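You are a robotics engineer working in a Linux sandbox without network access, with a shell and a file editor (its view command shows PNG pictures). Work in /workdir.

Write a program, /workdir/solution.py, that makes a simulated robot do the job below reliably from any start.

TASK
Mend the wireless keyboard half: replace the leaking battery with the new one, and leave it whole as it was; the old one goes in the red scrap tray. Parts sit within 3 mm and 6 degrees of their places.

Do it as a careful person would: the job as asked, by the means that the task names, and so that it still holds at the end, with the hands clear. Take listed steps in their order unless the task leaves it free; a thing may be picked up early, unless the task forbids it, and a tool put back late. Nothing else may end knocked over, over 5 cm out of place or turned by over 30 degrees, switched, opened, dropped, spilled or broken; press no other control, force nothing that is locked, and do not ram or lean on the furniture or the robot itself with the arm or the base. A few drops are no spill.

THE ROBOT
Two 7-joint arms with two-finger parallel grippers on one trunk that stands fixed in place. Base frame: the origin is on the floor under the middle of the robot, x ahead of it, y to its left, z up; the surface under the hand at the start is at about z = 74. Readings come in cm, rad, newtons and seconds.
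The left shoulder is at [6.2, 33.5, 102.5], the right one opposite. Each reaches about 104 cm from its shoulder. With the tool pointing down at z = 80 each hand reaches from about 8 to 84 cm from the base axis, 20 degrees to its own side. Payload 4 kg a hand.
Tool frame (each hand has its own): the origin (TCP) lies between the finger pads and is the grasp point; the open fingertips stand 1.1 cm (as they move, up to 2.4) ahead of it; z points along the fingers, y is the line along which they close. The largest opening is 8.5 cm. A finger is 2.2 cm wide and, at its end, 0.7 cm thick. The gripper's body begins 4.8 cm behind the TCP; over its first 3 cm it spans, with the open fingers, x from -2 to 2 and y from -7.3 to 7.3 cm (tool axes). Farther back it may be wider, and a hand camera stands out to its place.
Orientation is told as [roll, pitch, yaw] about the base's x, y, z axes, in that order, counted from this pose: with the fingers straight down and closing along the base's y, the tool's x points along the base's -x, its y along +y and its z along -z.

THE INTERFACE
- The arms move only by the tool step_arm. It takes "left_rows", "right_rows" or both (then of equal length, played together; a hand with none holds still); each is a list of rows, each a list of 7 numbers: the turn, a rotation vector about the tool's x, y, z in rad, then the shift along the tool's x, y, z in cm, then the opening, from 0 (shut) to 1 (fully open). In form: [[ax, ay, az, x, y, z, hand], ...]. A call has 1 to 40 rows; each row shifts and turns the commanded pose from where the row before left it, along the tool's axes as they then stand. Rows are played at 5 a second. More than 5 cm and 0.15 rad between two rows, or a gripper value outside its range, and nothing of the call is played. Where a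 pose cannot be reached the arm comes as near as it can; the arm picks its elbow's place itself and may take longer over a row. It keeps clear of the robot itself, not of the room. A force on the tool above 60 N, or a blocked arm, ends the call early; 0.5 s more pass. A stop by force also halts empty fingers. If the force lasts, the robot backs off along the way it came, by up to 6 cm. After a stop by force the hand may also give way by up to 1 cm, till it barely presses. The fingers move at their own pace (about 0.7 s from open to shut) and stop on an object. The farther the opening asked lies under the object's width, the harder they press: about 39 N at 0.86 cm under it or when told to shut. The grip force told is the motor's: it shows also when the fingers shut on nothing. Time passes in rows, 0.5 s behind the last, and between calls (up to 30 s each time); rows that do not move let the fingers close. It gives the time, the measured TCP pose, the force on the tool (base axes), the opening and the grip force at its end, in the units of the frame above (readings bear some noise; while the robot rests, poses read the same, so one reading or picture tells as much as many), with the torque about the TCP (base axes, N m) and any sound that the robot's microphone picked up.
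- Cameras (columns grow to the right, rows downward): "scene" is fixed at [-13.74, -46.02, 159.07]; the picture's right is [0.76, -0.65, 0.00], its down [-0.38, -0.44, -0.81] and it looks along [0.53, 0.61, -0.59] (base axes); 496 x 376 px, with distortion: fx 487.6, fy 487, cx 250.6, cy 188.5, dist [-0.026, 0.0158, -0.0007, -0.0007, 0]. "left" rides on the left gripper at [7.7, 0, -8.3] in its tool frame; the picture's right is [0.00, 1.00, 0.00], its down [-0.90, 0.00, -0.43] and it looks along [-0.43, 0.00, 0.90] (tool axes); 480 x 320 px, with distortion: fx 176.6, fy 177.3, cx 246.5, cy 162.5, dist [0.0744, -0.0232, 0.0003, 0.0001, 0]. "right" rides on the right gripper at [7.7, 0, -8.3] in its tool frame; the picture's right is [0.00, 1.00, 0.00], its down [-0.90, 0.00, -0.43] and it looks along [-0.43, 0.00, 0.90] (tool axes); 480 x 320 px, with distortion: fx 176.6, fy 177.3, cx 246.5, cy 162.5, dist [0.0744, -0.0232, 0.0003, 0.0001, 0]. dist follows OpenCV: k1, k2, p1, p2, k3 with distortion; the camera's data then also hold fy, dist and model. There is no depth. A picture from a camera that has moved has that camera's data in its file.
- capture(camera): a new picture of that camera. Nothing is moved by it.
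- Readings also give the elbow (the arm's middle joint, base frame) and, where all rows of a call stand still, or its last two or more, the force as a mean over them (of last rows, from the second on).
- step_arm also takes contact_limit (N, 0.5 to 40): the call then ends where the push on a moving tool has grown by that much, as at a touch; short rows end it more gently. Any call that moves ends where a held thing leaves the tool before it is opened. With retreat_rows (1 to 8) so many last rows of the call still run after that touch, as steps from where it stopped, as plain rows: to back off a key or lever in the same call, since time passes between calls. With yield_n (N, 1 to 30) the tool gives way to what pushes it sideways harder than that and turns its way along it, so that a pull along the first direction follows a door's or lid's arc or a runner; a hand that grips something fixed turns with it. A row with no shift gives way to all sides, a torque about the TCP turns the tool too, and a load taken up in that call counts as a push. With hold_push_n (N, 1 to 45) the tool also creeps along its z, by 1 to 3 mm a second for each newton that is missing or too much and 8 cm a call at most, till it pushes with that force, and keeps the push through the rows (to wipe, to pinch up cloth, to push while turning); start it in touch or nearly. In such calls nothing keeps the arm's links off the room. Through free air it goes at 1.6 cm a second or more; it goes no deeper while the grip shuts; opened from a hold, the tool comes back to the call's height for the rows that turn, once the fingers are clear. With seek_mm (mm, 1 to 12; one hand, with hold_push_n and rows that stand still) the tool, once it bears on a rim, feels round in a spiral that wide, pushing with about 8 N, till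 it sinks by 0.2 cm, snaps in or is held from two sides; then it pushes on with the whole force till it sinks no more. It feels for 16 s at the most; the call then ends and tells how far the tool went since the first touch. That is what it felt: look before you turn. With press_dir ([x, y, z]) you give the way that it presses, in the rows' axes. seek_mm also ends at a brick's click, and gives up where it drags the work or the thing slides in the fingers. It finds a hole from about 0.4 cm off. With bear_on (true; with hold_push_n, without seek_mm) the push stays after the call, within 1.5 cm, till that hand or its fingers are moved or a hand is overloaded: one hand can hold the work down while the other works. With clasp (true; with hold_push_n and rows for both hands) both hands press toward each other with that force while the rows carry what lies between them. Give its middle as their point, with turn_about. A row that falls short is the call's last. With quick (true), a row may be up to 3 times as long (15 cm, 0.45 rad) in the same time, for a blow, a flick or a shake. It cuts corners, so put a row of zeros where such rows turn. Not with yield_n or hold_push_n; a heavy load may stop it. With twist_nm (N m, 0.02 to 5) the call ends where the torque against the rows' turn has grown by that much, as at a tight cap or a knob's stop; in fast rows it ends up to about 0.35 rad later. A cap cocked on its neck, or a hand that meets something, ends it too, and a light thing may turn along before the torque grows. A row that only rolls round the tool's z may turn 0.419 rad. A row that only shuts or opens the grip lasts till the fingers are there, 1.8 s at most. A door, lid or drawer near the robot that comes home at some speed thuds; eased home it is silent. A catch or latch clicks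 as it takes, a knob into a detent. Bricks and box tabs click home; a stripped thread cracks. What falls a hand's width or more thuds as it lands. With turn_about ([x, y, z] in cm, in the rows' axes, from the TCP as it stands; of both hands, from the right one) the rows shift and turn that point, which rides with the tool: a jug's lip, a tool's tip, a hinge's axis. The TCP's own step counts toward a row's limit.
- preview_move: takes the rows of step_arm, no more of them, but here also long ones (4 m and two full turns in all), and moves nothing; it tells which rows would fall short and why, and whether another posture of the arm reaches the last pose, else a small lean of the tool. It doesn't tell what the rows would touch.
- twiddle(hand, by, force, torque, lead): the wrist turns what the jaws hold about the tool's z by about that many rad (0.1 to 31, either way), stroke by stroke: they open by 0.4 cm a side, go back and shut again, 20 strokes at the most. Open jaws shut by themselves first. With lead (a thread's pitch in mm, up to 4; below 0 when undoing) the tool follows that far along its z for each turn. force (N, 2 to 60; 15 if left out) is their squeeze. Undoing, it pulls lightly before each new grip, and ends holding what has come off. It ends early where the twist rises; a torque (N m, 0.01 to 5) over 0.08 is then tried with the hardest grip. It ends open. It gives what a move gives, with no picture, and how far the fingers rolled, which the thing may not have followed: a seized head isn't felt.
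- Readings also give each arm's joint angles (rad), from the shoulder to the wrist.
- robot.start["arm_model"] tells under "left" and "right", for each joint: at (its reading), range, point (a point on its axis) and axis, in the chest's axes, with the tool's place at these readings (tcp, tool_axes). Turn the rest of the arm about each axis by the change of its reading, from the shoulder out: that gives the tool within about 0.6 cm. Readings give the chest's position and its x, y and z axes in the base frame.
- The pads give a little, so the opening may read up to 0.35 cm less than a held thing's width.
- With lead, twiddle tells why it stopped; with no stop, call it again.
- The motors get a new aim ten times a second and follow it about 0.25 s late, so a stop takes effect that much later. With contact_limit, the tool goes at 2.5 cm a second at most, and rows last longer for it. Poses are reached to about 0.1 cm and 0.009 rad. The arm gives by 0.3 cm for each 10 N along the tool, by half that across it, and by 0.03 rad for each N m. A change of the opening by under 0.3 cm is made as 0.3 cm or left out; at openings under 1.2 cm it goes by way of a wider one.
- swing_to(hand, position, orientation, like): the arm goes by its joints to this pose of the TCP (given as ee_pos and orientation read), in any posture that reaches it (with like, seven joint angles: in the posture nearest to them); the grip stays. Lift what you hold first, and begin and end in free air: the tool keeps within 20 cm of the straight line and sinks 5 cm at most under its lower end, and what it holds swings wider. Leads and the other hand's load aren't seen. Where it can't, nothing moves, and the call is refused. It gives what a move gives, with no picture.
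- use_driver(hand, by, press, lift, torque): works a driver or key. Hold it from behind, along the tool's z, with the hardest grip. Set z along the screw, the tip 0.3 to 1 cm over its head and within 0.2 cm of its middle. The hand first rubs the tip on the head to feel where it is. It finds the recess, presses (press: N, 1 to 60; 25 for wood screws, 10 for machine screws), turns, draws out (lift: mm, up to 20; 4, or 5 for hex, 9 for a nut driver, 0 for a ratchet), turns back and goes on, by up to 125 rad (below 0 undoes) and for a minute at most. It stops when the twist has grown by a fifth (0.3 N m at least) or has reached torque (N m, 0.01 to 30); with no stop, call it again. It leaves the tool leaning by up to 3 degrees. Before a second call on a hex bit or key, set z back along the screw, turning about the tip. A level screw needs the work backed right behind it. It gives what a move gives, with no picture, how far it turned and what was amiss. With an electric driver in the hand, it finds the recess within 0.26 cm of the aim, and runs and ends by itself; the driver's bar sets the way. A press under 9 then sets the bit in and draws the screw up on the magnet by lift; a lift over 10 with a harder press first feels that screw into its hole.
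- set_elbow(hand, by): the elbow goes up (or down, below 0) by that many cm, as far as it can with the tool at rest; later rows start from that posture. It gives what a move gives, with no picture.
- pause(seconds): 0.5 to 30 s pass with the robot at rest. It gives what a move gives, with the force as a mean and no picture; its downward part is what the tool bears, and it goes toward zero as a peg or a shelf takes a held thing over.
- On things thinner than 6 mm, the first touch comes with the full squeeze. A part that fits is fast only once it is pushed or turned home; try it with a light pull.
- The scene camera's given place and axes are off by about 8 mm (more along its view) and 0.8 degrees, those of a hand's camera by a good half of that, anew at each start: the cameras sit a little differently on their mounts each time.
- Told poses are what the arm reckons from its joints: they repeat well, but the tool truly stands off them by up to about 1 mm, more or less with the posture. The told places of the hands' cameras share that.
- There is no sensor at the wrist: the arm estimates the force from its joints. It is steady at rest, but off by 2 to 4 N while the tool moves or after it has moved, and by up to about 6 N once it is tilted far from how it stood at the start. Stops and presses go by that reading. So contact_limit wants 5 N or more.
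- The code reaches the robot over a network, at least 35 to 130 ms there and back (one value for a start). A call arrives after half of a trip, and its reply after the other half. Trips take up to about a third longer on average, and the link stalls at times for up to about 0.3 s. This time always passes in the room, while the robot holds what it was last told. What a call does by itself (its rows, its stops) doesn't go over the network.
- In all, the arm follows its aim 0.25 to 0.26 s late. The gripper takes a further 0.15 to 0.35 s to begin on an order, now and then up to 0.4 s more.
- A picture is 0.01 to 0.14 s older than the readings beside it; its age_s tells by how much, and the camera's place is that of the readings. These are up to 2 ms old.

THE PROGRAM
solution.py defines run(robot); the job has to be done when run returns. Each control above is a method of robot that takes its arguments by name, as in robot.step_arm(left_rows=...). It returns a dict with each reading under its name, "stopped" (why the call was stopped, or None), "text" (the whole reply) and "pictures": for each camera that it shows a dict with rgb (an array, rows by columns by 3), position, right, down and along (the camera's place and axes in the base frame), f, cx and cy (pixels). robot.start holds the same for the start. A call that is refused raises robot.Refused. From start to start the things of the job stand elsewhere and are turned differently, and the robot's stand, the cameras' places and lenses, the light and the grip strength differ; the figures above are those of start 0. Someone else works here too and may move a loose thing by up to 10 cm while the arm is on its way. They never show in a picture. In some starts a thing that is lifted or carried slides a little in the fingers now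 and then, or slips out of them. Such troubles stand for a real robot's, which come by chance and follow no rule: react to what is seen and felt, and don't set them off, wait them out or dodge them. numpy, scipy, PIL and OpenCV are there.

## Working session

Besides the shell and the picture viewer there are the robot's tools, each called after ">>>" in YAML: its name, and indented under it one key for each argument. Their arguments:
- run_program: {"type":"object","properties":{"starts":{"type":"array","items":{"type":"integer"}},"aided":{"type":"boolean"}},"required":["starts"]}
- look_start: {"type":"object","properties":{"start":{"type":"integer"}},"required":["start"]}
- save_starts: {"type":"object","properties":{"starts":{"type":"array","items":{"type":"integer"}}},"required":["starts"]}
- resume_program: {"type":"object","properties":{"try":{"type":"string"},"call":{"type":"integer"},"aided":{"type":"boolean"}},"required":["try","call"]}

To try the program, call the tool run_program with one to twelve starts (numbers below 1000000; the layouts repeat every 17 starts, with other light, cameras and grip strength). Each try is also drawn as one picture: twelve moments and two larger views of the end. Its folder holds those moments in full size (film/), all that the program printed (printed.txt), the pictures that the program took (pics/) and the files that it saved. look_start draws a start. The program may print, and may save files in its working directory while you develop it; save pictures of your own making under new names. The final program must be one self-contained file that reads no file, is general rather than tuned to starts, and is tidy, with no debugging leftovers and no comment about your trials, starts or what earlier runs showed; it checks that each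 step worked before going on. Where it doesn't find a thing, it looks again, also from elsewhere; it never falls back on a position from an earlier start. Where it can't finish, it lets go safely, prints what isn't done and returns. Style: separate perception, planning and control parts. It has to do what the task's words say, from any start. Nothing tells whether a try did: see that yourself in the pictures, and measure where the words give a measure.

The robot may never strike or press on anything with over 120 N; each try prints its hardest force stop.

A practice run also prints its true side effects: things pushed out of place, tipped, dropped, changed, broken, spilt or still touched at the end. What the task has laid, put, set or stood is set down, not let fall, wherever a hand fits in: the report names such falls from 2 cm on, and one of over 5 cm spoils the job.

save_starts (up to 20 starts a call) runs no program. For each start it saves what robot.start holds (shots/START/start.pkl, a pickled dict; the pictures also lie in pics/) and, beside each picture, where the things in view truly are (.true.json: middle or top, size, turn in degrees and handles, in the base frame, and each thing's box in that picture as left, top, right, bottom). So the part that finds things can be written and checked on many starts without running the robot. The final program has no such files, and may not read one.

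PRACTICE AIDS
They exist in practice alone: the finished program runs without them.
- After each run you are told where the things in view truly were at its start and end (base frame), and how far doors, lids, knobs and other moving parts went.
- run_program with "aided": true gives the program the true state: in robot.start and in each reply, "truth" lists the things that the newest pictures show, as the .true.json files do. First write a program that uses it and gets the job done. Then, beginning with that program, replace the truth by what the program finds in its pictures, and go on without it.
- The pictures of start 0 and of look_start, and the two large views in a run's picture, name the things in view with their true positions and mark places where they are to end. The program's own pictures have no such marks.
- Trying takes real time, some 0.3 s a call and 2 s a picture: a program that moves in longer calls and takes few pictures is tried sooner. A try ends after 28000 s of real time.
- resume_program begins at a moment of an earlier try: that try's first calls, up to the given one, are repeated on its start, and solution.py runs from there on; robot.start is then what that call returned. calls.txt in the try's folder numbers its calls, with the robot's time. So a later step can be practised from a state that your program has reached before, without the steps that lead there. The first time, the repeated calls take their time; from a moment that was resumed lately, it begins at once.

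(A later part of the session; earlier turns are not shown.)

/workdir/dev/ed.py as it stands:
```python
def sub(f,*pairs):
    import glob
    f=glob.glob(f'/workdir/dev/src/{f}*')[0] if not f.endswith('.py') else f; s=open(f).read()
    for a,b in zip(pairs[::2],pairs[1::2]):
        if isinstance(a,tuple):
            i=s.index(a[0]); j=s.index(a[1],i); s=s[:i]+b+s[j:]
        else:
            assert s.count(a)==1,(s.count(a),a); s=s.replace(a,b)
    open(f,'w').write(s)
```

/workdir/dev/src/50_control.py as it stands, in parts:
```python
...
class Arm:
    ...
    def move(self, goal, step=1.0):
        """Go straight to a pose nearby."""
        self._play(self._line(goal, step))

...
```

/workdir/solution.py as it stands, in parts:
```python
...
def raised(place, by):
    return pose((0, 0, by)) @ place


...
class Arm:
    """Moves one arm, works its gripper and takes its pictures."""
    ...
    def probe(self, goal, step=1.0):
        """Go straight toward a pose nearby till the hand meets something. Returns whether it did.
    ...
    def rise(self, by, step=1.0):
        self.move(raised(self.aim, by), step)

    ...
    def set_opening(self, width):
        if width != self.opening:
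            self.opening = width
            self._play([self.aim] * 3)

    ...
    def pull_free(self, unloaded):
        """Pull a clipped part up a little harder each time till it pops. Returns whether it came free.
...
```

```bash
cd /workdir; cat dev/src/60_job.py
```

```text
# =============================================================================
# The job
# =============================================================================

ATTEMPTS = 14

# What is to be done, the part, and where it goes (None: aside, on the mat).
STEPS = (("take the guard off", GUARD, None),
         ("take the controller board off", BOARD, None),
         ("put the leaking battery in the scrap tray", OLD_BATTERY, TRAY),
         ("put the new battery in", NEW_BATTERY, KEYBOARD),
         ("click the controller board back on", BOARD, KEYBOARD),
         ("click the guard back on", GUARD, KEYBOARD))


class Job:
    """Carries the steps out, checks each and takes it up again after a setback."""

    def __init__(self, robot):
        self.world = World(self.first_look(robot))
        middle = self.world.bench.over(0.55, 0)
        self.arm, self.idle = sorted((Arm(robot, "left"), Arm(robot, "right")),
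                                     key=lambda arm: norm(arm.chain.shoulder - middle))
        self.planner = Planner(self.world, self.arm)
        self.picture = None      # the newest one of the hand camera
        self.held = None
        self.taken = None        # the grasp as the fingers shut
        self.grasp = None        # the same as last seen, for a part may slide in the fingers
        self.final = False       # whether the present grasp can take the part all the way

    # ---- Looking ------------------------------------------------------------

    @staticmethod
    def first_look(robot):
        """A rough bench from the pictures of the start or, failing that, from new ones."""
        def bench(shots):
            return Bench([Picture(shot, white_balance(shot["rgb"])) for shot in shots], TOLD_LEVEL)

        try:
            return bench(robot.start["pictures"].values())
        except Setback:
            return bench(robot.capture(camera=name)["pictures"][name] for name in ("scene", "left", "right"))

    def get_ready(self):
        """Clear the idle arm away, calibrate the hand camera on the keyboard and survey the bench."""
        self.idle.move(resting_pose(self.world.bench, self.idle.chain, self.idle.tool), step=4)
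        self.come_out()
        pictures = self.calibrate_camera()
        for shape in (TRAY, NEW_BATTERY):
            if not any(self.world.locate(picture, shape) for picture in pictures):
                self.find(shape)

    def come_out(self):
        """Swing the arm out over the bench, by another way if one is barred."""
        for along, bend in itertools.product((0.75, 0.6, 0.9), (0.45, 0.2)):
            with contextlib.suppress(Barred):
                for posture in self.planner.first_swings(along, bend):
                    self.arm.swing(posture)
                return
        raise Unfinished("the arm has no way out over the bench")

    def calibrate_camera(self):
        """Look at the keyboard from several sides and map the bench anew. Returns the pictures."""
        arm, world, pictures = self.arm, self.world, []
        for _ in range(3):
            sightings = {}
            self.find(KEYBOARD)
            sightings[self.picture] = world.places[KEYBOARD]
            for view in self.planner.calibration_views():
                if self.sees_from(view, KEYBOARD):
                    sightings[self.picture] = world.places[KEYBOARD]
            pictures += sightings
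            with contextlib.suppress(Setback):
                arm.mount, keyboard = calibrate(list(sightings), list(sightings.values()))
                break
        else:
            raise Unfinished("the hand camera could not be calibrated")
        for picture in pictures:
            picture.mount = arm.mount
        world.bench = Bench(pictures, keyboard[2, 3])
        world.record(KEYBOARD, world.levelled(keyboard))
        return pictures

    def sees(self, shape):
        """Take a picture, find a thing in it and check on the others."""
        self.picture = self.arm.look()
        if self.held:
            self.measure_hold()
        found = shape is None or self.world.locate(self.picture, shape)
        self.world.review(self.picture, shape, self.held)
        return found

    def sees_from(self, view, shape):
        """The same from another pose, or from as near to it as the hand gets."""
        with contextlib.suppress(Barred):
            self.travel(view)
        return self.sees(shape)

    def find(self, shape):
        """Look for a thing from here, then from other places."""
        if self.sees(shape):
            return
        if shape not in self.world.tumbled:
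            if any(self.sees_from(view, shape) for view in self.planner.search_views(shape)):
                return
        if shape not in PARTS or shape not in self.world.places:
            raise Unfinished(f"the {shape.name} is nowhere to be seen")
        self.find_tumbled(shape)

    def find_tumbled(self, part):
        """Look from all sides for a part that may lie anyhow."""
        self.world.tumbled.add(part)
        for middle, views in self.planner.rounds(part):
            pictures = []
            for view in views:
                self.sees_from(view, None)
                pictures.append(self.picture)
            if len(pictures) > 1 and self.world.locate_tumbled(pictures, part, middle):
                return
        raise Unfinished(f"the {part.name} is nowhere to be seen")

    def glance(self, shape):
        """Take a last look at a thing. One that glare has washed out counts as unmoved."""
        last = self.world.places[shape]
        gone = not self.sees(shape) and self.world.gone(self.picture, shape)
        if gone or not near(last, self.world.places[shape], 0.5, 0.15):
            raise Setback(f"the {shape.name} has moved")

    def measure_hold(self):
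        """See how the held part sits in the fingers now."""
        part, tool = self.held, self.arm.tool
        place = follow_held(self.picture, part, tool @ inv(self.grasp.hold), tool @ inv(self.taken.hold),
                            self.grasp.closing_axis, self.world.solids(part))
        if place is not None and part not in self.world.tumbled:
            self.grasp = self.grasp._replace(hold=inv(place) @ tool)
        self.world.places[part] = tool @ inv(self.grasp.hold)

    # ---- Handling -----------------------------------------------------------

    def travel(self, goal):
        """Rise clear of the things on the bench, then go to a pose that is clear of them too."""
        def lack(tool):
            return max((self.planner.hover(tool, self.held, self.grasp) - tool)[2, 3], 0)

        if near(self.arm.aim, goal, 0.2, 0.02):
            return
        if lack(self.arm.tool) > 0.25:
            self.arm.rise(lack(self.arm.tool))
        self.arm.follow([raised(tool, lack(tool)) for tool in self.planner.route(goal)])

    def approach(self, part, host):
        """Bring the open hand over a part. Returns the grasp, and whether it can take the part to its host."""
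        world, planner = self.world, self.planner
        for _ in range(5):
            grasp, final = planner.grasp(part, host)
            last = world.places[part]
            over = planner.hover(last @ grasp.hold)
            self.travel(over)
            self.arm.set_opening(grasp.opening)
            self.find(world.hosts.get(part, part))
            if near(last, world.places[part], 0.8, 0.1) and planner.allows(part, world.places[part], grasp, slack=0.4):
                self.travel(over)
                return grasp, final
        raise Setback(f"the {part.name} does not stay where it is seen")

    def grip(self, part, grasp):
        """Lower the fingers round a part, with a last look on the way, and shut them. Returns whether they have it.

        A skewed grasp only slides the part out to where the next one can come at it squarely.
        """
        arm, world = self.arm, self.world
        if arm.probe(backed_off(part, world.places[part] @ grasp.hold, grasp, 0.5)):
            return False
        self.glance(world.hosts.get(part, part))
        goal = world.places[part] @ grasp.hold
        if arm.probe(goal, step=0.3) and not near(arm.tool, goal, 0.25, 0.1):
            return False
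        arm.set_opening(0.0)
        if grasp.skewed:
            arm.probe(drawn_out(world.bench, arm.tool), step=0.3)
            return False
        return abs(arm.width - grasp.span) < 0.45

    def pick(self, part, host):
        """Grip a part, unclip it if need be and lift it clear."""
        arm, world, planner = self.arm, self.world, self.planner
        grasp, final = self.approach(part, host)
        unloaded = arm.force
        clipped = arm.clicked = part.clicks and part in world.hosts
        if not self.grip(part, grasp):
            planner.balked.append(world.places[part] @ grasp.hold)
            if arm.width < grasp.span / 2:
                world.hosts.pop(part, None)
            arm.set_opening(grasp.opening)
            raise Setback(f"the fingers could not get hold of the {part.name}")
        taken = grasp._replace(hold=inv(world.places[part]) @ arm.tool)
        if clipped and not arm.pull_free(unloaded):
            arm.set_opening(grasp.opening)
            raise Setback(f"the {part.name} does not come off the keyboard")
        self.held, self.final, arm.load = part, final, grasp.span
        self.grasp = self.taken = taken
        world.hosts.pop(part, None)
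        arm.rise(max((planner.hover(arm.tool, part, self.grasp) - arm.tool)[2, 3], 1.0), step=0.5)
        self.sees(None)

    def carry(self, host):
        """Bring the held part over its berth or, where this grasp cannot serve that, over free mat.

        Returns the place, the thing that it lies in, and the grasp to reckon with there.
        """
        part, planner = self.held, self.planner
        for _ in range(5):
            place = planner.berth(part, host, self.grasp, slack=0.4) if self.final else None
            under, grasp = (None, self.taken) if place is None else (host, self.grasp)
            if under is None:
                place = planner.parking(part, grasp, host or KEYBOARD)
            over = planner.hover(place @ grasp.hold, part, self.grasp)
            self.travel(over)
            self.find(under)
            if under is None and planner.spare_room(part, place[None])[0] > -0.5:
                return place, None, self.taken
            for berth in planner.berths(part, under, self.grasp):
                if near(berth, place, 0.6, 0.1):
                    self.travel(over)
                    return berth, under, self.grasp
        raise Setback(f"the place for the {part.name} does not stay where it is seen")

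    def put(self, host):
        """Set the held part down by touch and let go of it."""
        part, arm = self.held, self.arm
        place, under, grasp = self.carry(host)
        arm.clicked = self.final = False     # if this fails, the part is set aside and gripped anew
        if arm.probe(raised(place, 0.8 if under is KEYBOARD else 1.3) @ grasp.hold, step=0.4):
            self.sees(None)
            raise Setback(f"the {part.name} met something on its way down")
        unloaded = arm.force
        if under is KEYBOARD:
            place = self.insert(unloaded)
        else:
            arm.probe(raised(place, -1.0) @ grasp.hold, step=0.12)
        arm.ease_off(unloaded)
        self.let_go(place)

    def insert(self, unloaded):
        """Lower the held part from just over its seat into it, feeling for the way if it catches."""
        part, arm, world = self.held, self.arm, self.world

        def misfit():
            self.glance(KEYBOARD)
            apart = offset(world.seat(part), world.places[part])
            if norm(apart[:2]) > 0.5:
                raise Setback(f"the {part.name} is not over its seat")
            return apart

        misfit()
        for by_feel in (False, False, False, True, True):
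            arm.align(raised(world.seat(part), 0.6) @ self.grasp.hold)
            arm.probe(raised(world.seat(part), -0.5) @ self.grasp.hold, step=0.1)
            if by_feel:
                arm.feel_in()
                arm.ease_off(unloaded)
            if arm.clicked:
                break
            # The hand's height is the finer measure, unless the part has sagged in the fingers.
            seen, felt = misfit()[2], (arm.tool @ inv(self.taken.hold))[2, 3] - world.bench.level - part.seat
            if (min(seen, felt) if by_feel else felt) < 0.17 + 0.13 * part.clicks:
                break
        else:
            raise Setback(f"the {part.name} did not go into its seat")
        if part.clicks:
            arm.push_home(unloaded)
        return world.seat(part)

    def let_go(self, place):
        part, self.held, self.arm.load = self.held, None, 0.0
        self.world.places[part] = place
        self.arm.set_opening(self.grasp.opening)
        self.arm.move(backed_off(part, self.arm.aim, self.grasp, 0.8))

    def press(self, part):
        """Click a part that lies on its seat home with the shut fingers."""
        arm = self.arm
        hold = self.planner.press(part).hold
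        self.travel(self.planner.hover(self.world.seat(part) @ hold))
        self.find(KEYBOARD)
        goal = self.world.seat(part) @ hold
        self.travel(self.planner.hover(goal))
        arm.set_opening(0.0)
        unloaded = arm.force
        if arm.probe(raised(goal, -0.5), step=0.15) and near(arm.tool, goal, 0.35, 0.1):
            arm.push_home(unloaded)
        arm.rise(2.5)
        arm.set_opening(part.size[0] + 2 * FINGER_GAP)

    def arrived(self, part, host):
        """Look whether a part that has left the hand is where it belongs, and fast if it has to click."""
        world = self.world
        if part in world.tumbled:
            self.find_tumbled(part)
        else:
            self.find(part)
        if host and not world.locate(self.picture, host):
            self.find(host)
        if not (world.lies_in(part, host) or world.lies_in(part, None) or part in world.tumbled):
            self.find_tumbled(part)
        if not world.lies_in(part, host):
            return False
        if host is KEYBOARD and part.clicks and not self.arm.clicked:
            self.press(part)
            return self.arm.clicked and self.arrived(part, host)
        if host:
            world.hosts[part] = host
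        return True

    def bring(self, part, host):
        """Get a part into its host, or aside, whatever happens to it on the way."""
        trouble, self.grasp = None, None
        for _ in range(ATTEMPTS):
            try:
                if not self.held:
                    if self.grasp and self.arrived(part, host):
                        return
                    self.pick(part, host)
                self.put(host)
                trouble = f"the {part.name} did not end in its place"
            except Dropped as drop:
                trouble = drop
                self.note_drop()
            except Setback as setback:
                trouble = setback
        raise Unfinished(trouble)

    def note_drop(self):
        """Take a part that has slipped out to lie anyhow under the hand, and rise to see it."""
        part, self.held = self.held, None
        self.world.tumbled.add(part)
        self.world.places[part] = self.world.levelled(self.arm.tool @ inv(self.grasp.hold))
        self.arm.clicked = False
        self.arm.rise(3)

    def withdraw(self):
        """Set down whatever is still held and take the hand away."""
        arm, level, self.final = self.arm, self.world.bench.level, False
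        with contextlib.suppress(Setback, Unfinished):
            if arm.load:
                self.put(None)
        with contextlib.suppress(Setback):
            if arm.load:
                arm.probe(raised(arm.tool, level - arm.tool[2, 3]), step=0.2)
                self.let_go(arm.tool @ inv(self.grasp.hold))
        with contextlib.suppress(Setback):
            arm.rise(max(level + 16 - arm.tool[2, 3], 0), step=2)


def run(robot):
    job, remaining = None, list(STEPS)
    try:
        job = Job(robot)
        job.get_ready()
        while remaining:
            job.bring(*remaining[0][1:])
            remaining.pop(0)
        print("The battery is replaced and the keyboard is whole.")
    except (Setback, Unfinished, robot.Refused) as reason:
        print(f"Stopped: {reason}. Not done: {'; '.join(step[0] for step in remaining)}.")
    if job:
        job.withdraw()
```

```bash
cd /workdir; cat dev/src/50_control.py
```

```text
# =============================================================================
# Control
# =============================================================================

TOUCH_FORCE = 6.0
HANGING_FORCE = 7.0      # a pull above this means that the keyboard hangs on the held part
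CLICK_FORCE = 32.0       # the hardest push used to click a part home
COMPLIANCE = np.array([0.015, 0.015, 0.03])   # cm that the arm gives for each newton


class Arm:
    """Moves one arm, works its gripper and takes its pictures."""

    def __init__(self, robot, hand):
        self.robot, self.hand = robot, hand
        self.chain = Chain(robot.start, hand)
        self.gains = white_balance(robot.start["pictures"][hand]["rgb"])
        self.mount = np.eye(4)
        self.opening = FULL_OPENING
        self.load = 0.0          # width of what the fingers hold
        self.clicked = False
        self._note(robot.start)

    def _note(self, reply, aim=None):
        """Take in a reply. Rows count from the commanded pose, so that is averaged over the landings."""
        self.tool = pose(reply[f"{self.hand}_ee_pos"],
                         Rotation.from_euler("xyz", reply[f"{self.hand}_orientation"]).as_rotvec()) @ FINGERS_DOWN
        self.joints = np.array(reply[f"{self.hand}_joint angles"])
        self.width = reply[f"{self.hand}_width"]
        self.force = np.array(reply[f"{self.hand}_ft_force"])
        sounds = " ".join(line for line in reply["text"].splitlines() if "heard" in line)
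        if "snap" in sounds or "pop" in sounds:
            self.clicked = sounds.rfind("snap") > sounds.rfind("pop")
        if aim is None or reply["stopped"] or not near(aim, self.tool, 0.18, 0.02):
            self.aim, self.landings = self.tool, 1
        else:
            self.landings = min(self.landings + 1, 5)
            error = offset(aim, self.tool) / self.landings
            self.aim = aim @ pose(error[:3], error[3:])
        if self.load and (self.width < self.load - 0.7 or "left the tool" in (reply["stopped"] or "")):
            self.load = 0.0
            raise Dropped("a part slipped out of the fingers")
        return reply["stopped"]

    def _order(self, control, aim=None, **arguments):
        try:
            return self._note(control(**arguments), aim)
        except self.robot.Refused as refusal:
            raise Barred(refusal) from None

    def _play(self, poses, **options):
        steps = [offset(before, after) for before, after in zip([self.aim] + poses, poses)]
        rows = [np.r_[step[3:], step[:3], self.opening / FULL_OPENING].tolist() for step in steps]
        return self._order(self.robot.step_arm, poses[-1], **{f"{self.hand}_rows": rows}, **options)

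    def follow(self, poses):
        """Go along a route in short legs, and between them put the elbow back where it has drifted."""
        for leg in np.array_split(poses, (len(poses) + 5) // 6):
            stopped = self._play(list(leg))
            if stopped:
                raise Barred(stopped)
            self._tend_elbow()

    def _tend_elbow(self):
        here, wanted = self.aim, self.chain.posture(self.tool, self.joints)
        aloft = self.chain.posture(raised(here, 12), self.joints)
        if wanted is None:
            return
        drift = self.chain.forward(wanted)[1][3] - self.chain.forward(self.joints)[1][3]
        if self.chain.elbow_astray(self.joints) and aloft is not None:
            self.rise(12, step=3)
            with contextlib.suppress(Barred):
                self.swing(aloft)
            self.move(here, step=3)
        elif norm(drift) > 3 and abs(drift[2]) > 1:
            self._order(self.robot.set_elbow, here, hand=self.hand, by=float(drift[2]))

    def _line(self, goal, step):
        way = offset(self.aim, goal)
        count = min(int(max(norm(way[:3]) / step, norm(way[3:]) / 0.14)) + 1, 40)
        shares = np.arange(1, count + 1)[:, None] / count
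        return list(self.aim @ pose(shares * way[:3], shares * way[3:]))

    def move(self, goal, step=1.0):
        """Go straight to a pose nearby."""
        self._play(self._line(goal, step))

    def probe(self, goal, step=1.0):
        """Go straight toward a pose nearby till the hand meets something. Returns whether it did.

        The force is only estimated, so a touch counts when it is felt twice at one place.
        """
        touch = None
        for _ in range(6):
            if not self._play(self._line(goal, step), contact_limit=TOUCH_FORCE):
                return False
            if touch is not None and near(touch, self.tool, 0.12, 0.05):
                break
            touch, step = self.tool, min(step, 0.15)
        return True

    def align(self, goal):
        """Go to a pose close by, again and again till the hand lands squarely on it."""
        for _ in range(5):
            if self.probe(goal) or norm((goal - self.tool)[:2, 3]) < 0.03:
                break

    def rise(self, by, step=1.0):
        self.move(raised(self.aim, by), step)

    def swing(self, joints):
        """Go to a posture through free air."""
        goal = self.chain.forward(joints)[0]
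        orientation = Rotation.from_matrix((goal @ FINGERS_DOWN)[:3, :3]).as_euler("xyz")
        stopped = self._order(self.robot.swing_to, hand=self.hand, position=goal[:3, 3].tolist(),
                              orientation=orientation.tolist(), like=joints.tolist())
        if stopped:
            raise Barred(stopped)

    def set_opening(self, width):
        if width != self.opening:
            self.opening = width
            self._play([self.aim] * 3)

    def feel_in(self):
        """Feel round under a light push till the held part sinks into its seat."""
        rows = {f"{self.hand}_rows": [[0.0] * 7] * 3}
        self._order(self.robot.step_arm, **rows, hold_push_n=10, seek_mm=2, press_dir=(-self.tool[2, :3]).tolist())

    def pull_free(self, unloaded):
        """Pull a clipped part up a little harder each time till it pops. Returns whether it came free.

        If its base comes up with it, that is set down again.
        """
        start = self.aim
        for _ in range(5):
            if self.clicked:
                self.rise(0.12)
        self.move(raised(start, 0.8))
        free = (unloaded - self.force)[2] < HANGING_FORCE
        if not free:
            self.move(start, step=0.15)
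        return free

    def push_home(self, unloaded):
        """Push down a little harder each time till the part clicks; unloaded is the force read in free air."""
        for _ in range(16):
            if self.clicked or (self.force - unloaded)[2] > CLICK_FORCE:
                break
            self.move(raised(self.aim, -0.2))

    def ease_off(self, unloaded):
        """Take nearly all the push off what the hand bears on."""
        load = self.force - unloaded
        if norm(load) > 4:
            self.move(pose(load * (1 - 2 / norm(load)) * COMPLIANCE) @ self.aim)

    def look(self):
        data = self.robot.capture(camera=self.hand)["pictures"][self.hand]
        fingers = [box + np.float32([[-0.1], [0.1]]) for box in finger_boxes(self.width + 0.2)]
        return Picture(data, self.gains, self.mount, Solid(self.tool, fingers))
```

```bash
cd /workdir; cat dev/res3018.py; echo ------; cat dev/wrap.py; echo -----; sed -n 28,40p runs/039_start3016/calls.txt | cut -c1-250; cat dev/sum.sh
```

```text
def _ready(s):
    _S.job=s; a,w=s.arm,s.world; a.mount=np.array([[0.9999945361863761, 0.002052757967325462, 0.00259109670255973, -0.21417957423637268], [-0.002061020120410944, 0.999992787901042, 0.0031900379252924587, 0.23762053483350973], [-0.0025845296395466877, -0.003195360797957688, 0.9999915549022967, -0.6554125587152402], [0.0, 0.0, 0.0, 1.0]]); a.gains=np.float32([0.963203489780426, 1.0090702772140503, 1.0300925970077515])
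    w.hosts={OLD_BATTERY:TRAY}
    L=73.93709450311954
    for sh,x,y,z,t in ((KEYBOARD,44.75,26.9,0,-93),(TRAY,50,10,0,-90),(GUARD,39,12.4,0,-93),(BOARD,38.1,4.5,0,-93),(OLD_BATTERY,49.7,10,.4,-90),(NEW_BATTERY,48.2,44.5,0,92)): w.places[sh]=pose((x,y,L+z),np.radians(t)*UP)
    s.find(NEW_BATTERY)
Job.get_ready=_ready
def _fl(robot):
    b=Bench.__new__(Bench); b.level=73.93709450311954; b.frame=np.array([[0.9999619230641712, 0.008726535498373935, 0.0, 30.527098527238657], [-0.008726535498373935, 0.9999619230641712, 0.0, 53.230578695561796], [0.0, 0.0, 1.0, 73.93709450311954], [0.0, 0.0, 0.0, 1.0]]); b.depth=26.75175850923101
    b.grid=np.stack(np.meshgrid(np.arange(5,125,.4),np.arange(-95,95,.4),[b.level],indexing="ij"),axis=-1)[:,:,0]
    L=apply(inv(b.frame),b.grid); b.seen=MAT*((L[...,0]>0)&(L[...,0]<b.depth)&(L[...,1]<0)&(L[...,1]>-57)); return b
Job.first_look=staticmethod(_fl)
STEPS=STEPS[3:]
_run4=run
def run(robot):
    robot.start['pictures'].setdefault('right',robot.start['pictures']['left'])
    _run4(robot)
------


# ---------------------------------------------------------------- dev wrapper
import pickle as _pk, sys as _sys, traceback as _tb, time as _time
np.set_printoptions(precision=2, suppress=True, linewidth=200)
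_NAMES={'wireless keyboard half':KEYBOARD,'new battery':NEW_BATTERY,'red scrap tray':TRAY,'controller guard':GUARD,'controller board':BOARD,'leaking battery':OLD_BATTERY}
_SHORT={KEYBOARD:'kb',NEW_BATTERY:'new',TRAY:'tray',GUARD:'guard',BOARD:'board',OLD_BATTERY:'old',None:'-'}
class _S: pass
def _log(*a):
    _S.f.write(f'{_S.n:3d} {_S.t:5.0f} '+' '.join(str(x) for x in a)+'\n'); _S.f.flush()
def _tp(t): return pose([*t['centre'][:2],t['foot_top_z'][0]],np.radians(t['yaw'])*UP)
def _err(sh,place):
    if sh not in _S.truth: return np.r_[place[:3,3],np.degrees(lean_and_yaw(place)[0][:2]),np.degrees(lean_and_yaw(place)[1])]
    o=offset(_tp(_S.truth[sh]),place); o[5]=wrapped(o[5]*sh.symmetry)/sh.symmetry; o[3:]=np.degrees(o[3:]); o[:3]=(apply(place,sh.size[2]/2*UP)-_S.truth[sh]['centre'])@_tp(_S.truth[sh])[:3,:3]; return f"err {o} tilt {_S.truth[sh]['tilt']}"
class _Proxy:
    def __init__(s,r): s.r=r; s.start=r.start; s.Refused=r.Refused; s.note(r.start)
    def note(s,rep):
        for t in rep.get('truth') or []:
            if isinstance(t,dict) and 'centre' in t and t['name'] in _NAMES:
                sh=_NAMES[t['name']]; o=_S.truth.get(sh)
                if o and _S.job and sh is not _S.job.held and norm(np.subtract(t['centre'],o['centre']))>0.45: _log('!! MOVED',_SHORT[sh],o['centre'],o['yaw'],'->',t['centre'],t['yaw'],t['tilt'])
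                _S.truth[sh]=t
    def __getattr__(s,name):
        def call(**k):
            _S.n+=1; rep=getattr(s.r,name)(**k); s.note(rep); _S.t=rep.get('t',_S.t)
            if name=='capture': _S.data=rep['pictures'][k['camera']]; return rep
            h=k.get('hand') or ('left' if 'left_rows' in k else 'right')
            fr=[f.name for f in _tb.extract_stack()[:-1] if not f.name.startswith('_')][-3:]
            ex=[x[:120] for x in rep['text'].split('\n') if not x.startswith(('left_','right_','chest','t:','stopped','left joints allow','right joints allow'))]
            q=np.array(rep[h+'_joint angles'])
            _log('    ',name[:9],'/'.join(fr),rep[h+'_ee_pos'],round(np.degrees(rep[h+'_orientation'][2])),'F',rep[h+'_ft_force'],'w',rep[h+'_width'],'q5,7',q[[4,6]],(rep['stopped'] or '')[:70],ex or '')
            return rep
        return call
def _hook(cls,name):
    def deco(f):
        old=getattr(cls,name)
        def _w(*a,**k): return f(old,*a,**k)
        setattr(cls,name,_w)
    return deco
@_hook(Arm,'look')
def _a(old,s):
    p=old(s); j=_S.job; p.n=_S.n
    _pk.dump(dict(_S.data,gains=s.gains,mount=s.mount,hand=tuple(p.hand[0][:2]),width=s.width,first=j.taken and j.taken.hold,hold=j.grasp and j.grasp.hold,across=j.grasp and j.grasp.across,truth={_SHORT[k]:v for k,v in _S.truth.items()},places={_SHORT[k]:v for k,v in j.world.places.items()},held=_SHORT[j.held],seated=[_SHORT[k] for k in j.world.lodgers(KEYBOARD)],tumbled=[_SHORT[k] for k in j.world.tumbled],level=j.world.bench.level,frame=j.world.bench.frame,depth=j.world.bench.depth),open(f'p{_S.n:03d}.pkl','wb')); return p
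@_hook(World,'locate')
def _b(old,s,p,sh,*a,**k):
    t=_time.process_time(); r=old(s,p,sh,*a,**k); _log('  see',_SHORT[sh],_err(sh,s.places[sh]) if r else 'NOT FOUND','loose'*(sh in s.tumbled),f'{_time.process_time()-t:.1f}s'); return r
@_hook(World,'locate_tumbled')
def _bt(old,s,ps,sh,m):
    t=_time.process_time(); _pk.dump(dict(pics=[p.n for p in ps],part=_SHORT[sh],middle=m,seen=s.bench.seen.astype(np.uint8)),open(f't{_S.n:03d}.pkl','wb')); r=old(s,ps,sh,m); P=s.places[sh]; T=_S.truth.get(sh)
    _log('!! TUMBLED',_SHORT[sh],(f"{sh.corners(P).mean(0)-(T['centre'] if T else 0)} tilt {np.degrees(tilt(P)):.0f} true {T and T['tilt']}") if r else 'NOT FOUND',f'{_time.process_time()-t:.0f}s'); return r
@_hook(World,'lies_in')
def _c(old,s,part,host):
    r=old(s,part,host)
    if _sys._getframe(2).f_code.co_name=='locate': return r
    _log('CHECK',_SHORT[part],_SHORT[host],r,offset(s.seat(part),s.places[part]) if host is KEYBOARD else '',offset(_tp(_S.truth[KEYBOARD])@pose((5.6,0,part.seat)),_tp(_S.truth[part])) if host is KEYBOARD and part in _S.truth else '',_S.job.arm.clicked); return r
@_hook(Job,'measure_hold')
def _d(old,s):
    h=s.grasp.hold; old(s); o=offset(inv(h),inv(s.grasp.hold)); o[3:]=np.degrees(o[3:]); w=s.world
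    m=offset(w.seat(s.held),w.places[s.held]); m[3:]=np.degrees(m[3:])
    _log('  hold' if abs(o).max()>1e-6 else '!! hold unmeasured',_SHORT[s.held],o,_err(s.held,w.places[s.held]) if _S.truth else '',f'seat {m}' if norm(m[:2])<1 else '','SLID'*int(norm(o[:3])>0.25))
@_hook(Job,'get_ready')
def _e(old,s):
    _S.job=s; old(s); b=s.world.bench; _log('READY',s.arm.hand,'mount',offset(np.eye(4),s.arm.mount)*[1,1,1,57,57,57],'level',round(b.level,2),b.frame[:2,3],round(np.degrees(lean_and_yaw(b.frame)[1]),1),round(b.depth,1),_err(KEYBOARD,s.world.places[KEYBOARD]))
@_hook(Job,'bring')
def _f(old,s,part,host):
    _log('STEP',_SHORT[part],_SHORT[host]); return old(s,part,host)
@_hook(Planner,'grasp')
def _g(old,s,part,host):
    g,f=old(s,part,host); _log('  grasp',_SHORT[part],'lean',round(np.degrees(g.lean)),'axis',g.closing_axis,'stance',round(np.degrees(tilt(g.stance))),'tool',round(np.degrees(tilt(s.world.places[part]@g.hold@FINGERS_DOWN))),'gap',g.gap,'final',f); return g,f
def _init(s,*a): Exception.__init__(s,*a); _log('!!',type(s).__name__,*a)
Setback.__init__=_init; Unfinished.__init__=_init
_run=run
def run(robot):
    _S.f=open('log.txt','w'); _S.n=0; _S.t=0; _S.truth={}; _S.job=None
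    try: _run(_Proxy(robot))
    except Exception: _log('!! CRASH',_tb.format_exc()[-1500:]); print('CRASH')
    _log('END cpu',round(_time.process_time()))
-----
28 67.3 s step_arm
29 68.8 s set_elbow
30 71.0 s step_arm
31 71.2 s capture
32 73.1 s step_arm
33 73.2 s capture
34 75.9 s step_arm
35 78.0 s step_arm
36 80.9 s step_arm
37 81.1 s capture
38 83.9 s step_arm
39 84.0 s capture
40 90.9 s step_arm
#!/bin/bash
# short account of the tries of one run
for d in /workdir/runs/$1*; do echo "== ${d##*/} $(grep -c feel_in $d/log.txt) seeks $(grep -c 'insert/probe' $d/log.txt) dips $(tail -1 $d/log.txt)"; grep -E "!!|SLID|CHECK.* False +(\[|False|True)" $d/log.txt | sed 's/ err \[.*SLID/ SLID/; s/  */ /g; s/, / /g' | cut -c1-${3:-125} | uniq -f2 | head -${2:-8}; done
```

```bash
cd /workdir; cat dev/src/10_geometry.py dev/src/20_shapes.py
```

```text
"""Replace the leaking battery of a wireless keyboard half.

One arm does the job under its own hand camera: guard off, controller board off,
old battery into the scrap tray, new battery in, board and guard back till they click.

Parts of this file: geometry, shapes, perception, planning, control, the job.
Lengths are in cm, angles in rad, and a pose is a 4 x 4 matrix.
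"""
import contextlib
import functools
import itertools
from dataclasses import dataclass
from typing import NamedTuple

import cv2
import numpy as np
from numpy.linalg import inv, norm
from scipy.optimize import differential_evolution, least_squares
from scipy.spatial.distance import cdist
from scipy.spatial.transform import Rotation


class Setback(Exception):
    """A step went wrong in a way that another attempt may mend."""


class Barred(Setback):
    """The arm cannot make a move."""


class Dropped(Setback):
    """The held part left the fingers."""


class Unfinished(Exception):
    """The job cannot be carried on."""


# =============================================================================
# Geometry
# =============================================================================

UP = np.array([0.0, 0.0, 1.0])
FINGERS_DOWN = np.diag([-1.0, 1.0, -1.0, 1.0])


def pose(position=(0, 0, 0), turn=(0, 0, 0)):
    """A pose from a position and a rotation vector, or a stack from stacks of them."""
    position, turn = np.broadcast_arrays(position, turn)
    result = np.zeros(position.shape[:-1] + (4, 4))
    result[..., :3, :3] = Rotation.from_rotvec(np.array(turn, float)).as_matrix()
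    result[..., :3, 3] = position
    result[..., 3, 3] = 1
    return result


def yawed(angle):
    return pose(turn=(0, 0, angle))


def raised(place, by):
    return pose((0, 0, by)) @ place


def apply(place, points):
    return np.asarray(points) @ place[:3, :3].T + place[:3, 3]


def tilt(place):
    return np.arccos(np.clip(place[2, 2], -1, 1))


def offset(origin, place):
    """Shift and rotation vector of one pose in the axes of another, as six numbers."""
    relative = inv(origin) @ place
    return np.r_[relative[:3, 3], Rotation.from_matrix(relative[:3, :3]).as_rotvec()]


def near(first, second, distance, angle):
    apart = offset(first, second)
    return norm(apart[:3]) < distance and norm(apart[3:]) < angle


def wrapped(angle):
    return (angle + np.pi) % (2 * np.pi) - np.pi


def lean_and_yaw(place):
    """Split an orientation into a yaw followed by a lean about a level axis."""
    axis = np.cross(UP, place[:3, 2])
    lean = axis * np.arctan2(norm(axis), place[2, 2]) / max(norm(axis), 1e-9)
    upright = pose(turn=-lean) @ place
    return lean, np.arctan2(upright[1, 0], upright[0, 0])


def block(x0, x1, y0, y1, z0, z1):
    """A box as its lowest and its highest corner."""
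    return np.sort([[x0, y0, z0], [x1, y1, z1]], axis=0).astype(np.float32)


def block_points(box, spacing):
    """A grid of points through a box, corners included."""
    axes = [np.linspace(low, high, 2 + int((high - low) / spacing)) for low, high in box.T]
    return np.stack(np.meshgrid(*axes), axis=-1).reshape(-1, 3)


def block_frame(box, spacing):
    """Points along the twelve edges of a box."""
    points = block_points(box, spacing)
    return points[np.isclose(points[:, None], box).sum(axis=(1, 2)) >= 2]


def block_distance(box, points):
    """Distance of points from a box, below zero inside it."""
    beyond = np.maximum(box[0] - points, points - box[1])
    return norm(np.maximum(beyond, 0), axis=-1) + np.minimum(beyond.max(axis=-1), 0)


class Solid(NamedTuple):
    place: np.ndarray
    boxes: list
    colours: int = 0


def cast(boxes, places, eye, rays):
    """Where rays first meet boxes at each of many places.

    Returns the distance (inf if never), x and y there, and whether the ray comes from above.
    """
    back = inv(places).astype(np.float32)
    origin = (back[:, :3, :3] @ eye.astype(np.float32) + back[:, :3, 3])[:, :, None]
    heading = back[:, :3, :3] @ rays.T.astype(np.float32)
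    slowness = 1 / np.where(heading == 0, np.float32(1e-9), heading)
    distance = np.full((len(places), len(rays)), np.inf, np.float32)
    for low, high in boxes:
        first, second = (low[:, None] - origin) * slowness, (high[:, None] - origin) * slowness
        enter, leave = np.minimum(first, second).max(axis=1), np.maximum(first, second).min(axis=1)
        distance = np.where((0 < enter) & (enter < leave) & (enter < distance), enter, distance)
    met = origin[:, :2] + heading[:, :2] * np.minimum(distance, 1e3)[:, None]
    return distance, met[:, 0], met[:, 1], heading[:, 2] < 0


def first_hit(eye, rays, solids):
    """How far each ray gets among solids, and the colours of what it meets."""
    distances = [np.full(len(rays), 1e3)] + [cast(solid.boxes, solid.place[None], eye, rays)[0][0] for solid in solids]
    return np.min(distances, axis=0), np.array([0] + [solid.colours for solid in solids])[np.argmin(distances, axis=0)]


# =============================================================================
# Shapes: what the things and the hand look like
# =============================================================================
# A thing's origin is the middle of its foot. Its y points to the battery's red
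# end, the board's chip and the keyboard's red mark.

MAT, ORANGE, RED, BLUE, PURPLE, GREEN, YELLOW, LIGHT, DARK = (1 << bit for bit in range(9))
ANY_COLOUR = -1

# Kinds of edge: a colour step, a thin stripe, and steps that count only on a side
# that is turned away from the camera or toward it.
STEP, STRIPE, FAR, NEAR = range(4)

# Weights of red, green and blue that make a feature brighter than what lies round it.
PALE, BLACK = (1, 0, 0), (-0.6, -0.3, -0.1)
ORANGE_TINT, RED_TINT, BLUE_TINT, PURPLE_TINT = (1, -0.3, -0.7), (1, -0.7, -0.3), (-0.3, -0.7, 1), (0.4, -1, 0.6)


class Patch(NamedTuple):
    """An area of a thing as seen from above; later patches cover earlier ones."""
    area: tuple
    colours: int
    tolerated: int
    least_share: float
    weight: float = 1.0


@dataclass(frozen=True, eq=False)
class Shape:
    name: str
    size: tuple
    boxes: list
    patches: list            # the body first
    cues: tuple              # numbers of the patches at whose colours a search for it begins
    edges: np.ndarray        # rows of point, outward direction, tint and kind
    seat: float = 0.0        # height of its foot when it sits in the keyboard
    grip: float = 0.0        # height of the fingertips over its foot when it is held
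    symmetry: int = 1
    clicks: bool = False
    on_edge: float = np.pi / 2   # its tilt when it is stood on a side

    def corners(self, place):
        x, y, z = self.size
        return apply(place, block_points(block(-x / 2, x / 2, -y / 2, y / 2, 0, z), np.inf))

    def turned(self, turn):
        """The change of pose that turns it about its middle."""
        middle = self.size[2] / 2 * UP
        return pose(middle, turn) @ pose(-middle)


def outline(x0, x1, y0, y1, z, tint, kind=STEP, sides="WESN", spacing=0.2, trim=0.2):
    """Edge samples along the sides of a rectangle (W, E at x0, x1; S, N at y0, y1)."""
    def along(low, high):
        count = max(1, round((high - low - 2 * trim) / spacing))
        return low + trim + (np.arange(count) + 0.5) / count * (high - low - 2 * trim)

    samples = {"W": [(x0, y, z, -1, 0) for y in along(y0, y1)],
               "E": [(x1, y, z, 1, 0) for y in along(y0, y1)],
               "S": [(x, y0, z, 0, -1) for x in along(x0, x1)],
               "N": [(x, y1, z, 0, 1) for x in along(x0, x1)]}
    return [(*sample, 0, *tint, kind) for side in sides for sample in samples[side]]


def stripe(half_length, y, z, tint):
    """Edge samples of a thin stripe across a thing, and of its two ends."""
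    return (outline(-half_length, half_length, y, y, z, tint, STRIPE, "N")
            + outline(-half_length, half_length, y, y, z, tint, STEP, "WE"))


def dot(x, y, z, radius, tint):
    ways = [(np.cos(angle), np.sin(angle)) for angle in np.arange(10) * np.pi / 5]
    return [(x + radius * dx, y + radius * dy, z, dx, dy, 0, *tint, STEP) for dx, dy in ways]


def battery_edges(tint):
    return np.vstack([outline(-1.5, 1.5, 1.3, 2.2, 1.1, RED_TINT),
                      outline(-1.5, 1.5, -2.2, 1.3, 1.1, tint, FAR, "WES"),
                      outline(-1.5, 1.5, -2.2, 1.3, 1.1, PALE, NEAR, "WES"),
                      outline(-1.5, 1.5, -2.2, 2.2, 0.12, tint, NEAR, spacing=0.6)])


SEAT_X = 5.6
SLOT_PITCH = 0.7
TRAY_FLOOR = 0.4
TRAY_HALF_WIDTH = 4.1

KEYBOARD = Shape(
    "keyboard", (17.6, 10.4, 3.1),
    boxes=[block(-8.8, 8.8, -5.2, 5.2, 0, 1.7), block(-8, 1.35, -2.4, 4.2, 1.7, 3.1),
           block(-4.2, 1.35, -4.3, -2.4, 1.7, 3.1),
           block(4.25, 6.95, -3.3, -2.7, 1.7, 3), block(4.25, 6.95, 2.7, 3.3, 1.7, 3)],
    patches=[Patch((-9, 9, -6, 6), LIGHT, DARK | GREEN | YELLOW | ORANGE, 0.45),
             Patch((-4.3, 1.4, -4.4, -2.3), GREEN, LIGHT | DARK | MAT, 0.05, 2),
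             Patch((3.7, 7.5, -3.5, 3.5), DARK | ORANGE | PURPLE | BLUE | RED | YELLOW, LIGHT, 0.2, 2)],
    cues=(1, 0),
    edges=np.vstack([outline(-8.81, 8.81, -5.21, 5.21, 1.7, PALE, spacing=0.4, trim=0.9)]
                    + [dot(x, y, 1.71, 0.2, BLACK) for x in (-8.3, 8.3) for y in (-4.7, 4.7)]))

GUARD = Shape(
    "guard", (4.6, 7.8, 2.8),
    boxes=[block(-2.3, 2.3, -3.9, 3.9, 0, 2.8)],
    patches=[Patch((-3, 3, -4, 4), ORANGE, RED, 0.7)],
    cues=(0,),
    edges=np.vstack([outline(-2.27, 2.27, -3.88, 3.88, 2.8, ORANGE_TINT, FAR, spacing=0.3, trim=0.5),
                     outline(-2.27, 2.27, -3.88, 3.88, 0.1, ORANGE_TINT, NEAR, spacing=0.6, trim=0.5)]
                    + [stripe(1.4, SLOT_PITCH * slot, 2.83, BLACK) for slot in range(-3, 4)]),
    seat=1.7, grip=0.95, symmetry=2, clicks=True)

BOARD = Shape(
    "controller board", (3.0, 6.6, 1.35),
    boxes=[block(-1.5, 1.5, -3.3, 3.3, 0.74, 0.9), block(-1.4, 1.4, -2.2, 0.8, 0.9, 1.35),
           block(-0.7, 0.7, 1.1, 2.5, 0.9, 1.07)],
    patches=[Patch((-2, 2, -4, 4), PURPLE | BLUE, LIGHT | DARK | YELLOW, 0.0, 2),
             Patch((-2, 2, -4, 0), PURPLE, LIGHT | BLUE, 0.25, 3),
             Patch((-2, 2, 0, 4), PURPLE, LIGHT | BLUE | DARK, 0.15, 3),
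             Patch((-2, 2, -2.21, 0.81), DARK, LIGHT | PURPLE, 0.0),
             Patch((-0.71, 0.71, 1.09, 2.51), LIGHT | DARK, 0, 0.4, 2)],
    cues=(2, 1),
    edges=np.vstack([outline(-1.5, 1.5, -3.29, -2.2, 0.9, PURPLE_TINT, STEP, "WES"),
                     outline(-1.5, 1.5, 0.8, 3.29, 0.9, PURPLE_TINT, STEP, "WEN"),
                     outline(-0.7, 0.7, 1.15, 2.5, 1.1, PALE, spacing=0.15),
                     stripe(1.0, -2.9, 0.92, PALE), stripe(1.0, 2.9, 0.92, PALE)]),
    seat=2.6, grip=0.33, clicks=True, on_edge=1.34)

RED_BAND = Patch((-1.49, 1.49, 1.3, 2.19), RED, PURPLE | DARK | LIGHT, 0.3, 2)

NEW_BATTERY = Shape(
    "new battery", (3.0, 4.4, 1.1),
    boxes=[block(-1.5, 1.5, -2.2, 2.2, 0, 1.1)],
    patches=[Patch((-2, 2, -3, 3), BLUE, LIGHT, 0.35), RED_BAND,
             Patch((-0.9, 1.1, -0.5, 0.5), BLUE | LIGHT | DARK, 0, 0.7)],
    cues=(0, 1),
    edges=battery_edges(BLUE_TINT),
    seat=1.7, grip=0.38)

OLD_BATTERY = Shape(
    "leaking battery", (3.0, 4.4, 1.1),
    boxes=NEW_BATTERY.boxes,
    patches=[Patch((-2, 2, -3, 3), LIGHT | DARK | ORANGE | YELLOW, 0, 0.4), RED_BAND,
             Patch((-1.3, 1.3, -2.1, 0.3), ORANGE | YELLOW, LIGHT | DARK, 0.08, 2)],
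    cues=(2, 1),
    edges=battery_edges(RED_TINT),
    seat=1.7, grip=0.38)

TRAY = Shape(
    "scrap tray", (9.0, 9.0, 2.4),
    boxes=[block(-4.5, 4.5, -4.5, 4.5, 0, TRAY_FLOOR)]
    + [block(side * TRAY_HALF_WIDTH, side * 4.5, -4.5, 4.5, 0, 2.4) for side in (-1, 1)]
    + [block(-4.5, 4.5, side * TRAY_HALF_WIDTH, side * 4.5, 0, 2.4) for side in (-1, 1)],
    patches=[Patch((-5, 5, -5, 5), RED, DARK | LIGHT, 0.55)],
    cues=(0,),
    edges=np.vstack([outline(-4.5, 4.5, -4.5, 4.5, z, RED_TINT, kind, spacing=0.5, trim=1.0)
                     for z, kind in ((2.4, FAR), (0.1, NEAR))]),
    symmetry=4)

PARTS = (GUARD, BOARD, OLD_BATTERY, NEW_BATTERY)

FULL_OPENING = 8.5
PAD_HALF_WIDTH = 1.1


def fingertip(width):
    """How far the fingertips stand ahead of the TCP at this opening."""
    return np.sqrt(5.75 ** 2 - (width / 2 - 0.55) ** 2) - 3.3


def finger_boxes(width):
    """Fingertips, pads and linkage in the tool's axes."""
    tip, inner, pad = fingertip(width), width / 2, PAD_HALF_WIDTH
    return [box for side in (-1, 1) for box in (
        block(-pad, pad, side * inner, side * (inner + 0.7), tip - 0.6, tip),
        block(-pad, pad, side * inner, side * (inner + 1.4), tip - 3.75, tip - 0.6),
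        block(-0.8, 0.8, side * inner, side * (inner + 2.2), tip - 3.75, tip - 2.4),
        block(-2, 2, side * (inner - 0.3), side * (inner + 3.2), -4.8, tip - 3.6),
        block(-2, 2, side * inner, side * (6.2 + 0.15 * width), -9, -3),
        block(-3.7, 3.7, 0, side * 3.7, -9, -6))]


@functools.lru_cache(maxsize=64)
def hand_points(width, spacing):
    """Points through fingers, hand camera, the housings behind it and the wrist, in the tool's axes."""
    wrist = [block(0, 9.8, -1.4, 1.4, -11.4, -7.8), block(0, 8.1, -4.5, 4.5, -17, -13.5),
             block(-5.4, 0, -1.7, 1.7, -12, -8.5), block(-3.5, 3.5, -3.5, 3.5, -26, -9),
             block(-5.5, 5.5, -5.5, 5.5, -35, -24)]
    return np.vstack([block_points(box, spacing) for box in finger_boxes(width)]
                     + [block_points(box, 3 * spacing) for box in wrist])
```

```bash
cd /workdir; cat dev/xhead.py; ls runs/039_start3016 runs/039_start3016/pics | head -30; ls runs | tail -12
```

```text
import numpy as np
def show(tag,r):
    print(tag,r['left_ee_pos'],r['left_orientation'][:2],'F',r['left_ft_force'],'M',r['left_moment'],'w',r['left_width'],(r['stopped'] or '')[:18],[l for l in r['text'].splitlines() if 'heard' in l] or '')
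    return r
def tr(r):
    print('   ',[(t['name'][:14],t.get('centre'),t.get('yaw'),t.get('tilt')) for t in r['truth'] if isinstance(t,dict) and t.get('name') in('wireless keyboard half','controller guard')])
runs/039_start3016:
calls.txt
film
film.png
pics
printed.txt
solution.py

runs/039_start3016/pics:
000_left.json
000_left.png
000_right.json
000_right.png
000_scene.json
000_scene.png
008_left.json
008_left.png
013_left.json
013_left.png
022_left.json
022_left.png
028_left.json
028_left.png
034_left.json
034_left.png
041_left.json
041_left.png
043_left.json
043_left.png
048_left.json
039_start3019
039_start3020
039_start3021
039_start3022
039_start3023
040_start3016
041_start3016
042_start3016
043_start3016
044_start3018
045_start3018
046_start3018
```

```bash
cd /workdir; cat > dev/hang.py <<'E'

def show(tag,r):
    print(tag,r['left_ee_pos'],'F',r['left_ft_force'],'w',r['left_width'],(r['stopped'] or '')[:18],[l for l in r['text'].splitlines() if 'heard' in l] or '')
    return r
def tr(r):
    print('   ',[(t['name'][:14],t.get('centre'),t.get('yaw'),t.get('tilt')) for t in r['truth'] if isinstance(t,dict) and t.get('name') in('wireless keyboard half','controller guard')])
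class P:
    def __init__(s,r): s.r=r; s.start=r.start; s.Refused=r.Refused
    def step_arm(s,**k): return show('  step',s.r.step_arm(**k))
def run(robot):
    robot.start['pictures'].update(robot.capture(camera='left')['pictures'])
    show('start',robot.start)
    a=Arm(P(robot),'left'); a.opening=0.0; a.clicked=False
    unl=np.zeros(3)
    free=a.pull_free(unl); print('quick pull free',free); tr(robot.capture(camera='left'))
    if not free:
        a.set_opening(5.6); a.rise(3); tr(robot.capture(camera='left')); unl=a.force
        a.probe(raised(a.aim,-3)); a.set_opening(0.0); a.clicked=True
        free=a.pull_free(unl); print('slow pull free',free); tr(robot.capture(camera='left'))
E
cat dev/src/*.py dev/hang.py > solution.py
```

```text
(no output)
```

>>> resume_program:
  try: "039_start3016"
  call: 35
  aided: true

```text
start 3016: the program ran to its end; ended at 93 s after 16 calls; force stops 0; side effects: wh guard is still touched; picture: runs/047_start3016/film.png
truly, at the start (base frame, cm): wireless keyboard half middle [37.6, 24.4, 75.5], turned -91.0 degrees; new battery middle [48.5, 31.8, 74.5], turned 107.0 degrees; controller guard middle [37.6, 18.8, 77.1], turned -91.0 degrees; red scrap tray top [45.0, 5.0, 74.4], turned -90.0 degrees; red scrap tray middle [45.0, 5.0, 75.2], turned -90.0 degrees; macro pad board middle [36.8, -17.0, 76.4], turned -89.0 degrees; four-key switch plate middle [46.2, -17.0, 75.7], turned -91.0 degrees; board rest middle [41.5, -17.0, 74.7], turned -90.0 degrees; battery leaflet middle [63.7, 22.5, 87.3], turned -90.0 degrees
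truly, at the end (base frame, cm): wireless keyboard half middle [37.7, 24.4, 75.5], turned -90.0 degrees; new battery middle [48.5, 31.8, 74.5], turned 107.0 degrees; controller guard middle [37.7, 18.8, 78.1], turned -90.0 degrees; red scrap tray top [45.0, 5.0, 74.4], turned -90.0 degrees; red scrap tray middle [45.0, 5.0, 75.2], turned -90.0 degrees; macro pad leaflet middle [63.7, -35.5, 87.3], turned -90.0 degrees; battery leaflet middle [63.7, 22.5, 87.3], turned -90.0 degrees; macro pad base middle [45.0, -37.5, 75.7], turned -90.0 degrees; four-key switch plate middle [46.2, -17.0, 75.7], turned -91.0 degrees; macro pad board middle [36.8, -17.0, 76.4], turned -89.0 degrees; board rest middle [41.5, -17.0, 74.7], turned -90.0 degrees
start [37.49, 18.84, 78.87] F [0.8, 2.3, 3.5] w 4.59  
  step [37.49, 18.77, 79.22] F [1.1, 1.0, -12.5] w 4.59  
  step [37.53, 18.8, 78.95] F [0.5, 1.1, -11.7] w 4.59  
quick pull free False
    [('wireless keybo', [37.7, 24.4, 75.6], -91.0, 0), ('controller gua', [37.6, 18.8, 77.2], -91.0, 0)]
  step [37.52, 18.84, 78.97] F [0.6, 0.4, 0.4] w 5.62  ['heard: pop']
  step [37.54, 18.85, 82.3] F [1.2, -0.5, -0.3] w 5.62  
    [('wireless keybo', [37.7, 24.4, 75.5], -90.0, 0), ('controller gua', [37.7, 18.8, 77.2], -90.0, 0)]
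  step [37.49, 18.85, 79.21] F [0.0, 0.4, 1.1] w 5.62  
  step [37.49, 18.79, 79.25] F [0.6, 0.2, 0.4] w 4.62  
  step [37.48, 18.81, 79.34] F [0.7, 0.5, 0.1] w 4.62  
  step [37.5, 18.79, 79.45] F [0.6, 0.6, -0.1] w 4.62  
  step [37.48, 18.79, 79.53] F [0.6, 0.8, 0.0] w 4.62  
  step [37.46, 18.79, 79.74] F [0.7, 0.8, -0.3] w 4.62  
  step [37.47, 18.79, 79.84] F [0.5, 0.8, -0.2] w 4.62  
  step [37.57, 18.85, 80.08] F [0.4, 0.8, 0.2] w 4.62  
slow pull free True
    [('wireless keybo', [37.7, 24.4, 75.5], -90.0, 0), ('controller gua', [37.7, 18.8, 78.1], -90.0, 0)]
```

```bash
cd /workdir/dev; python3 - <<'E'
from ed import sub
sub('50', "            self.move(start, step=0.15)\n", "            self.probe(raised(start, -0.3), step=0.12)\n")
E
cd ..; grep -n -A16 "def pull_free" dev/src/50_control.py; cat dev/src/*.py dev/hang.py > solution.py
```

```text
130:    def pull_free(self, unloaded):
131-        """Pull a clipped part up a little harder each time till it pops. Returns whether it came free.
132-
133-        If its base comes up with it, that is set down again.
134-        """
135-        start = self.aim
136-        for _ in range(5):
137-            if self.clicked:
138-                self.rise(0.12)
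139-        self.move(raised(start, 0.8))
140-        free = (unloaded - self.force)[2] < HANGING_FORCE
141-        if not free:
142-            self.probe(raised(start, -0.3), step=0.12)
143-        return free
144-
145-    def push_home(self, unloaded):
146-        """Push down a little harder each time till the part clicks; unloaded is the force read in free air."""
```

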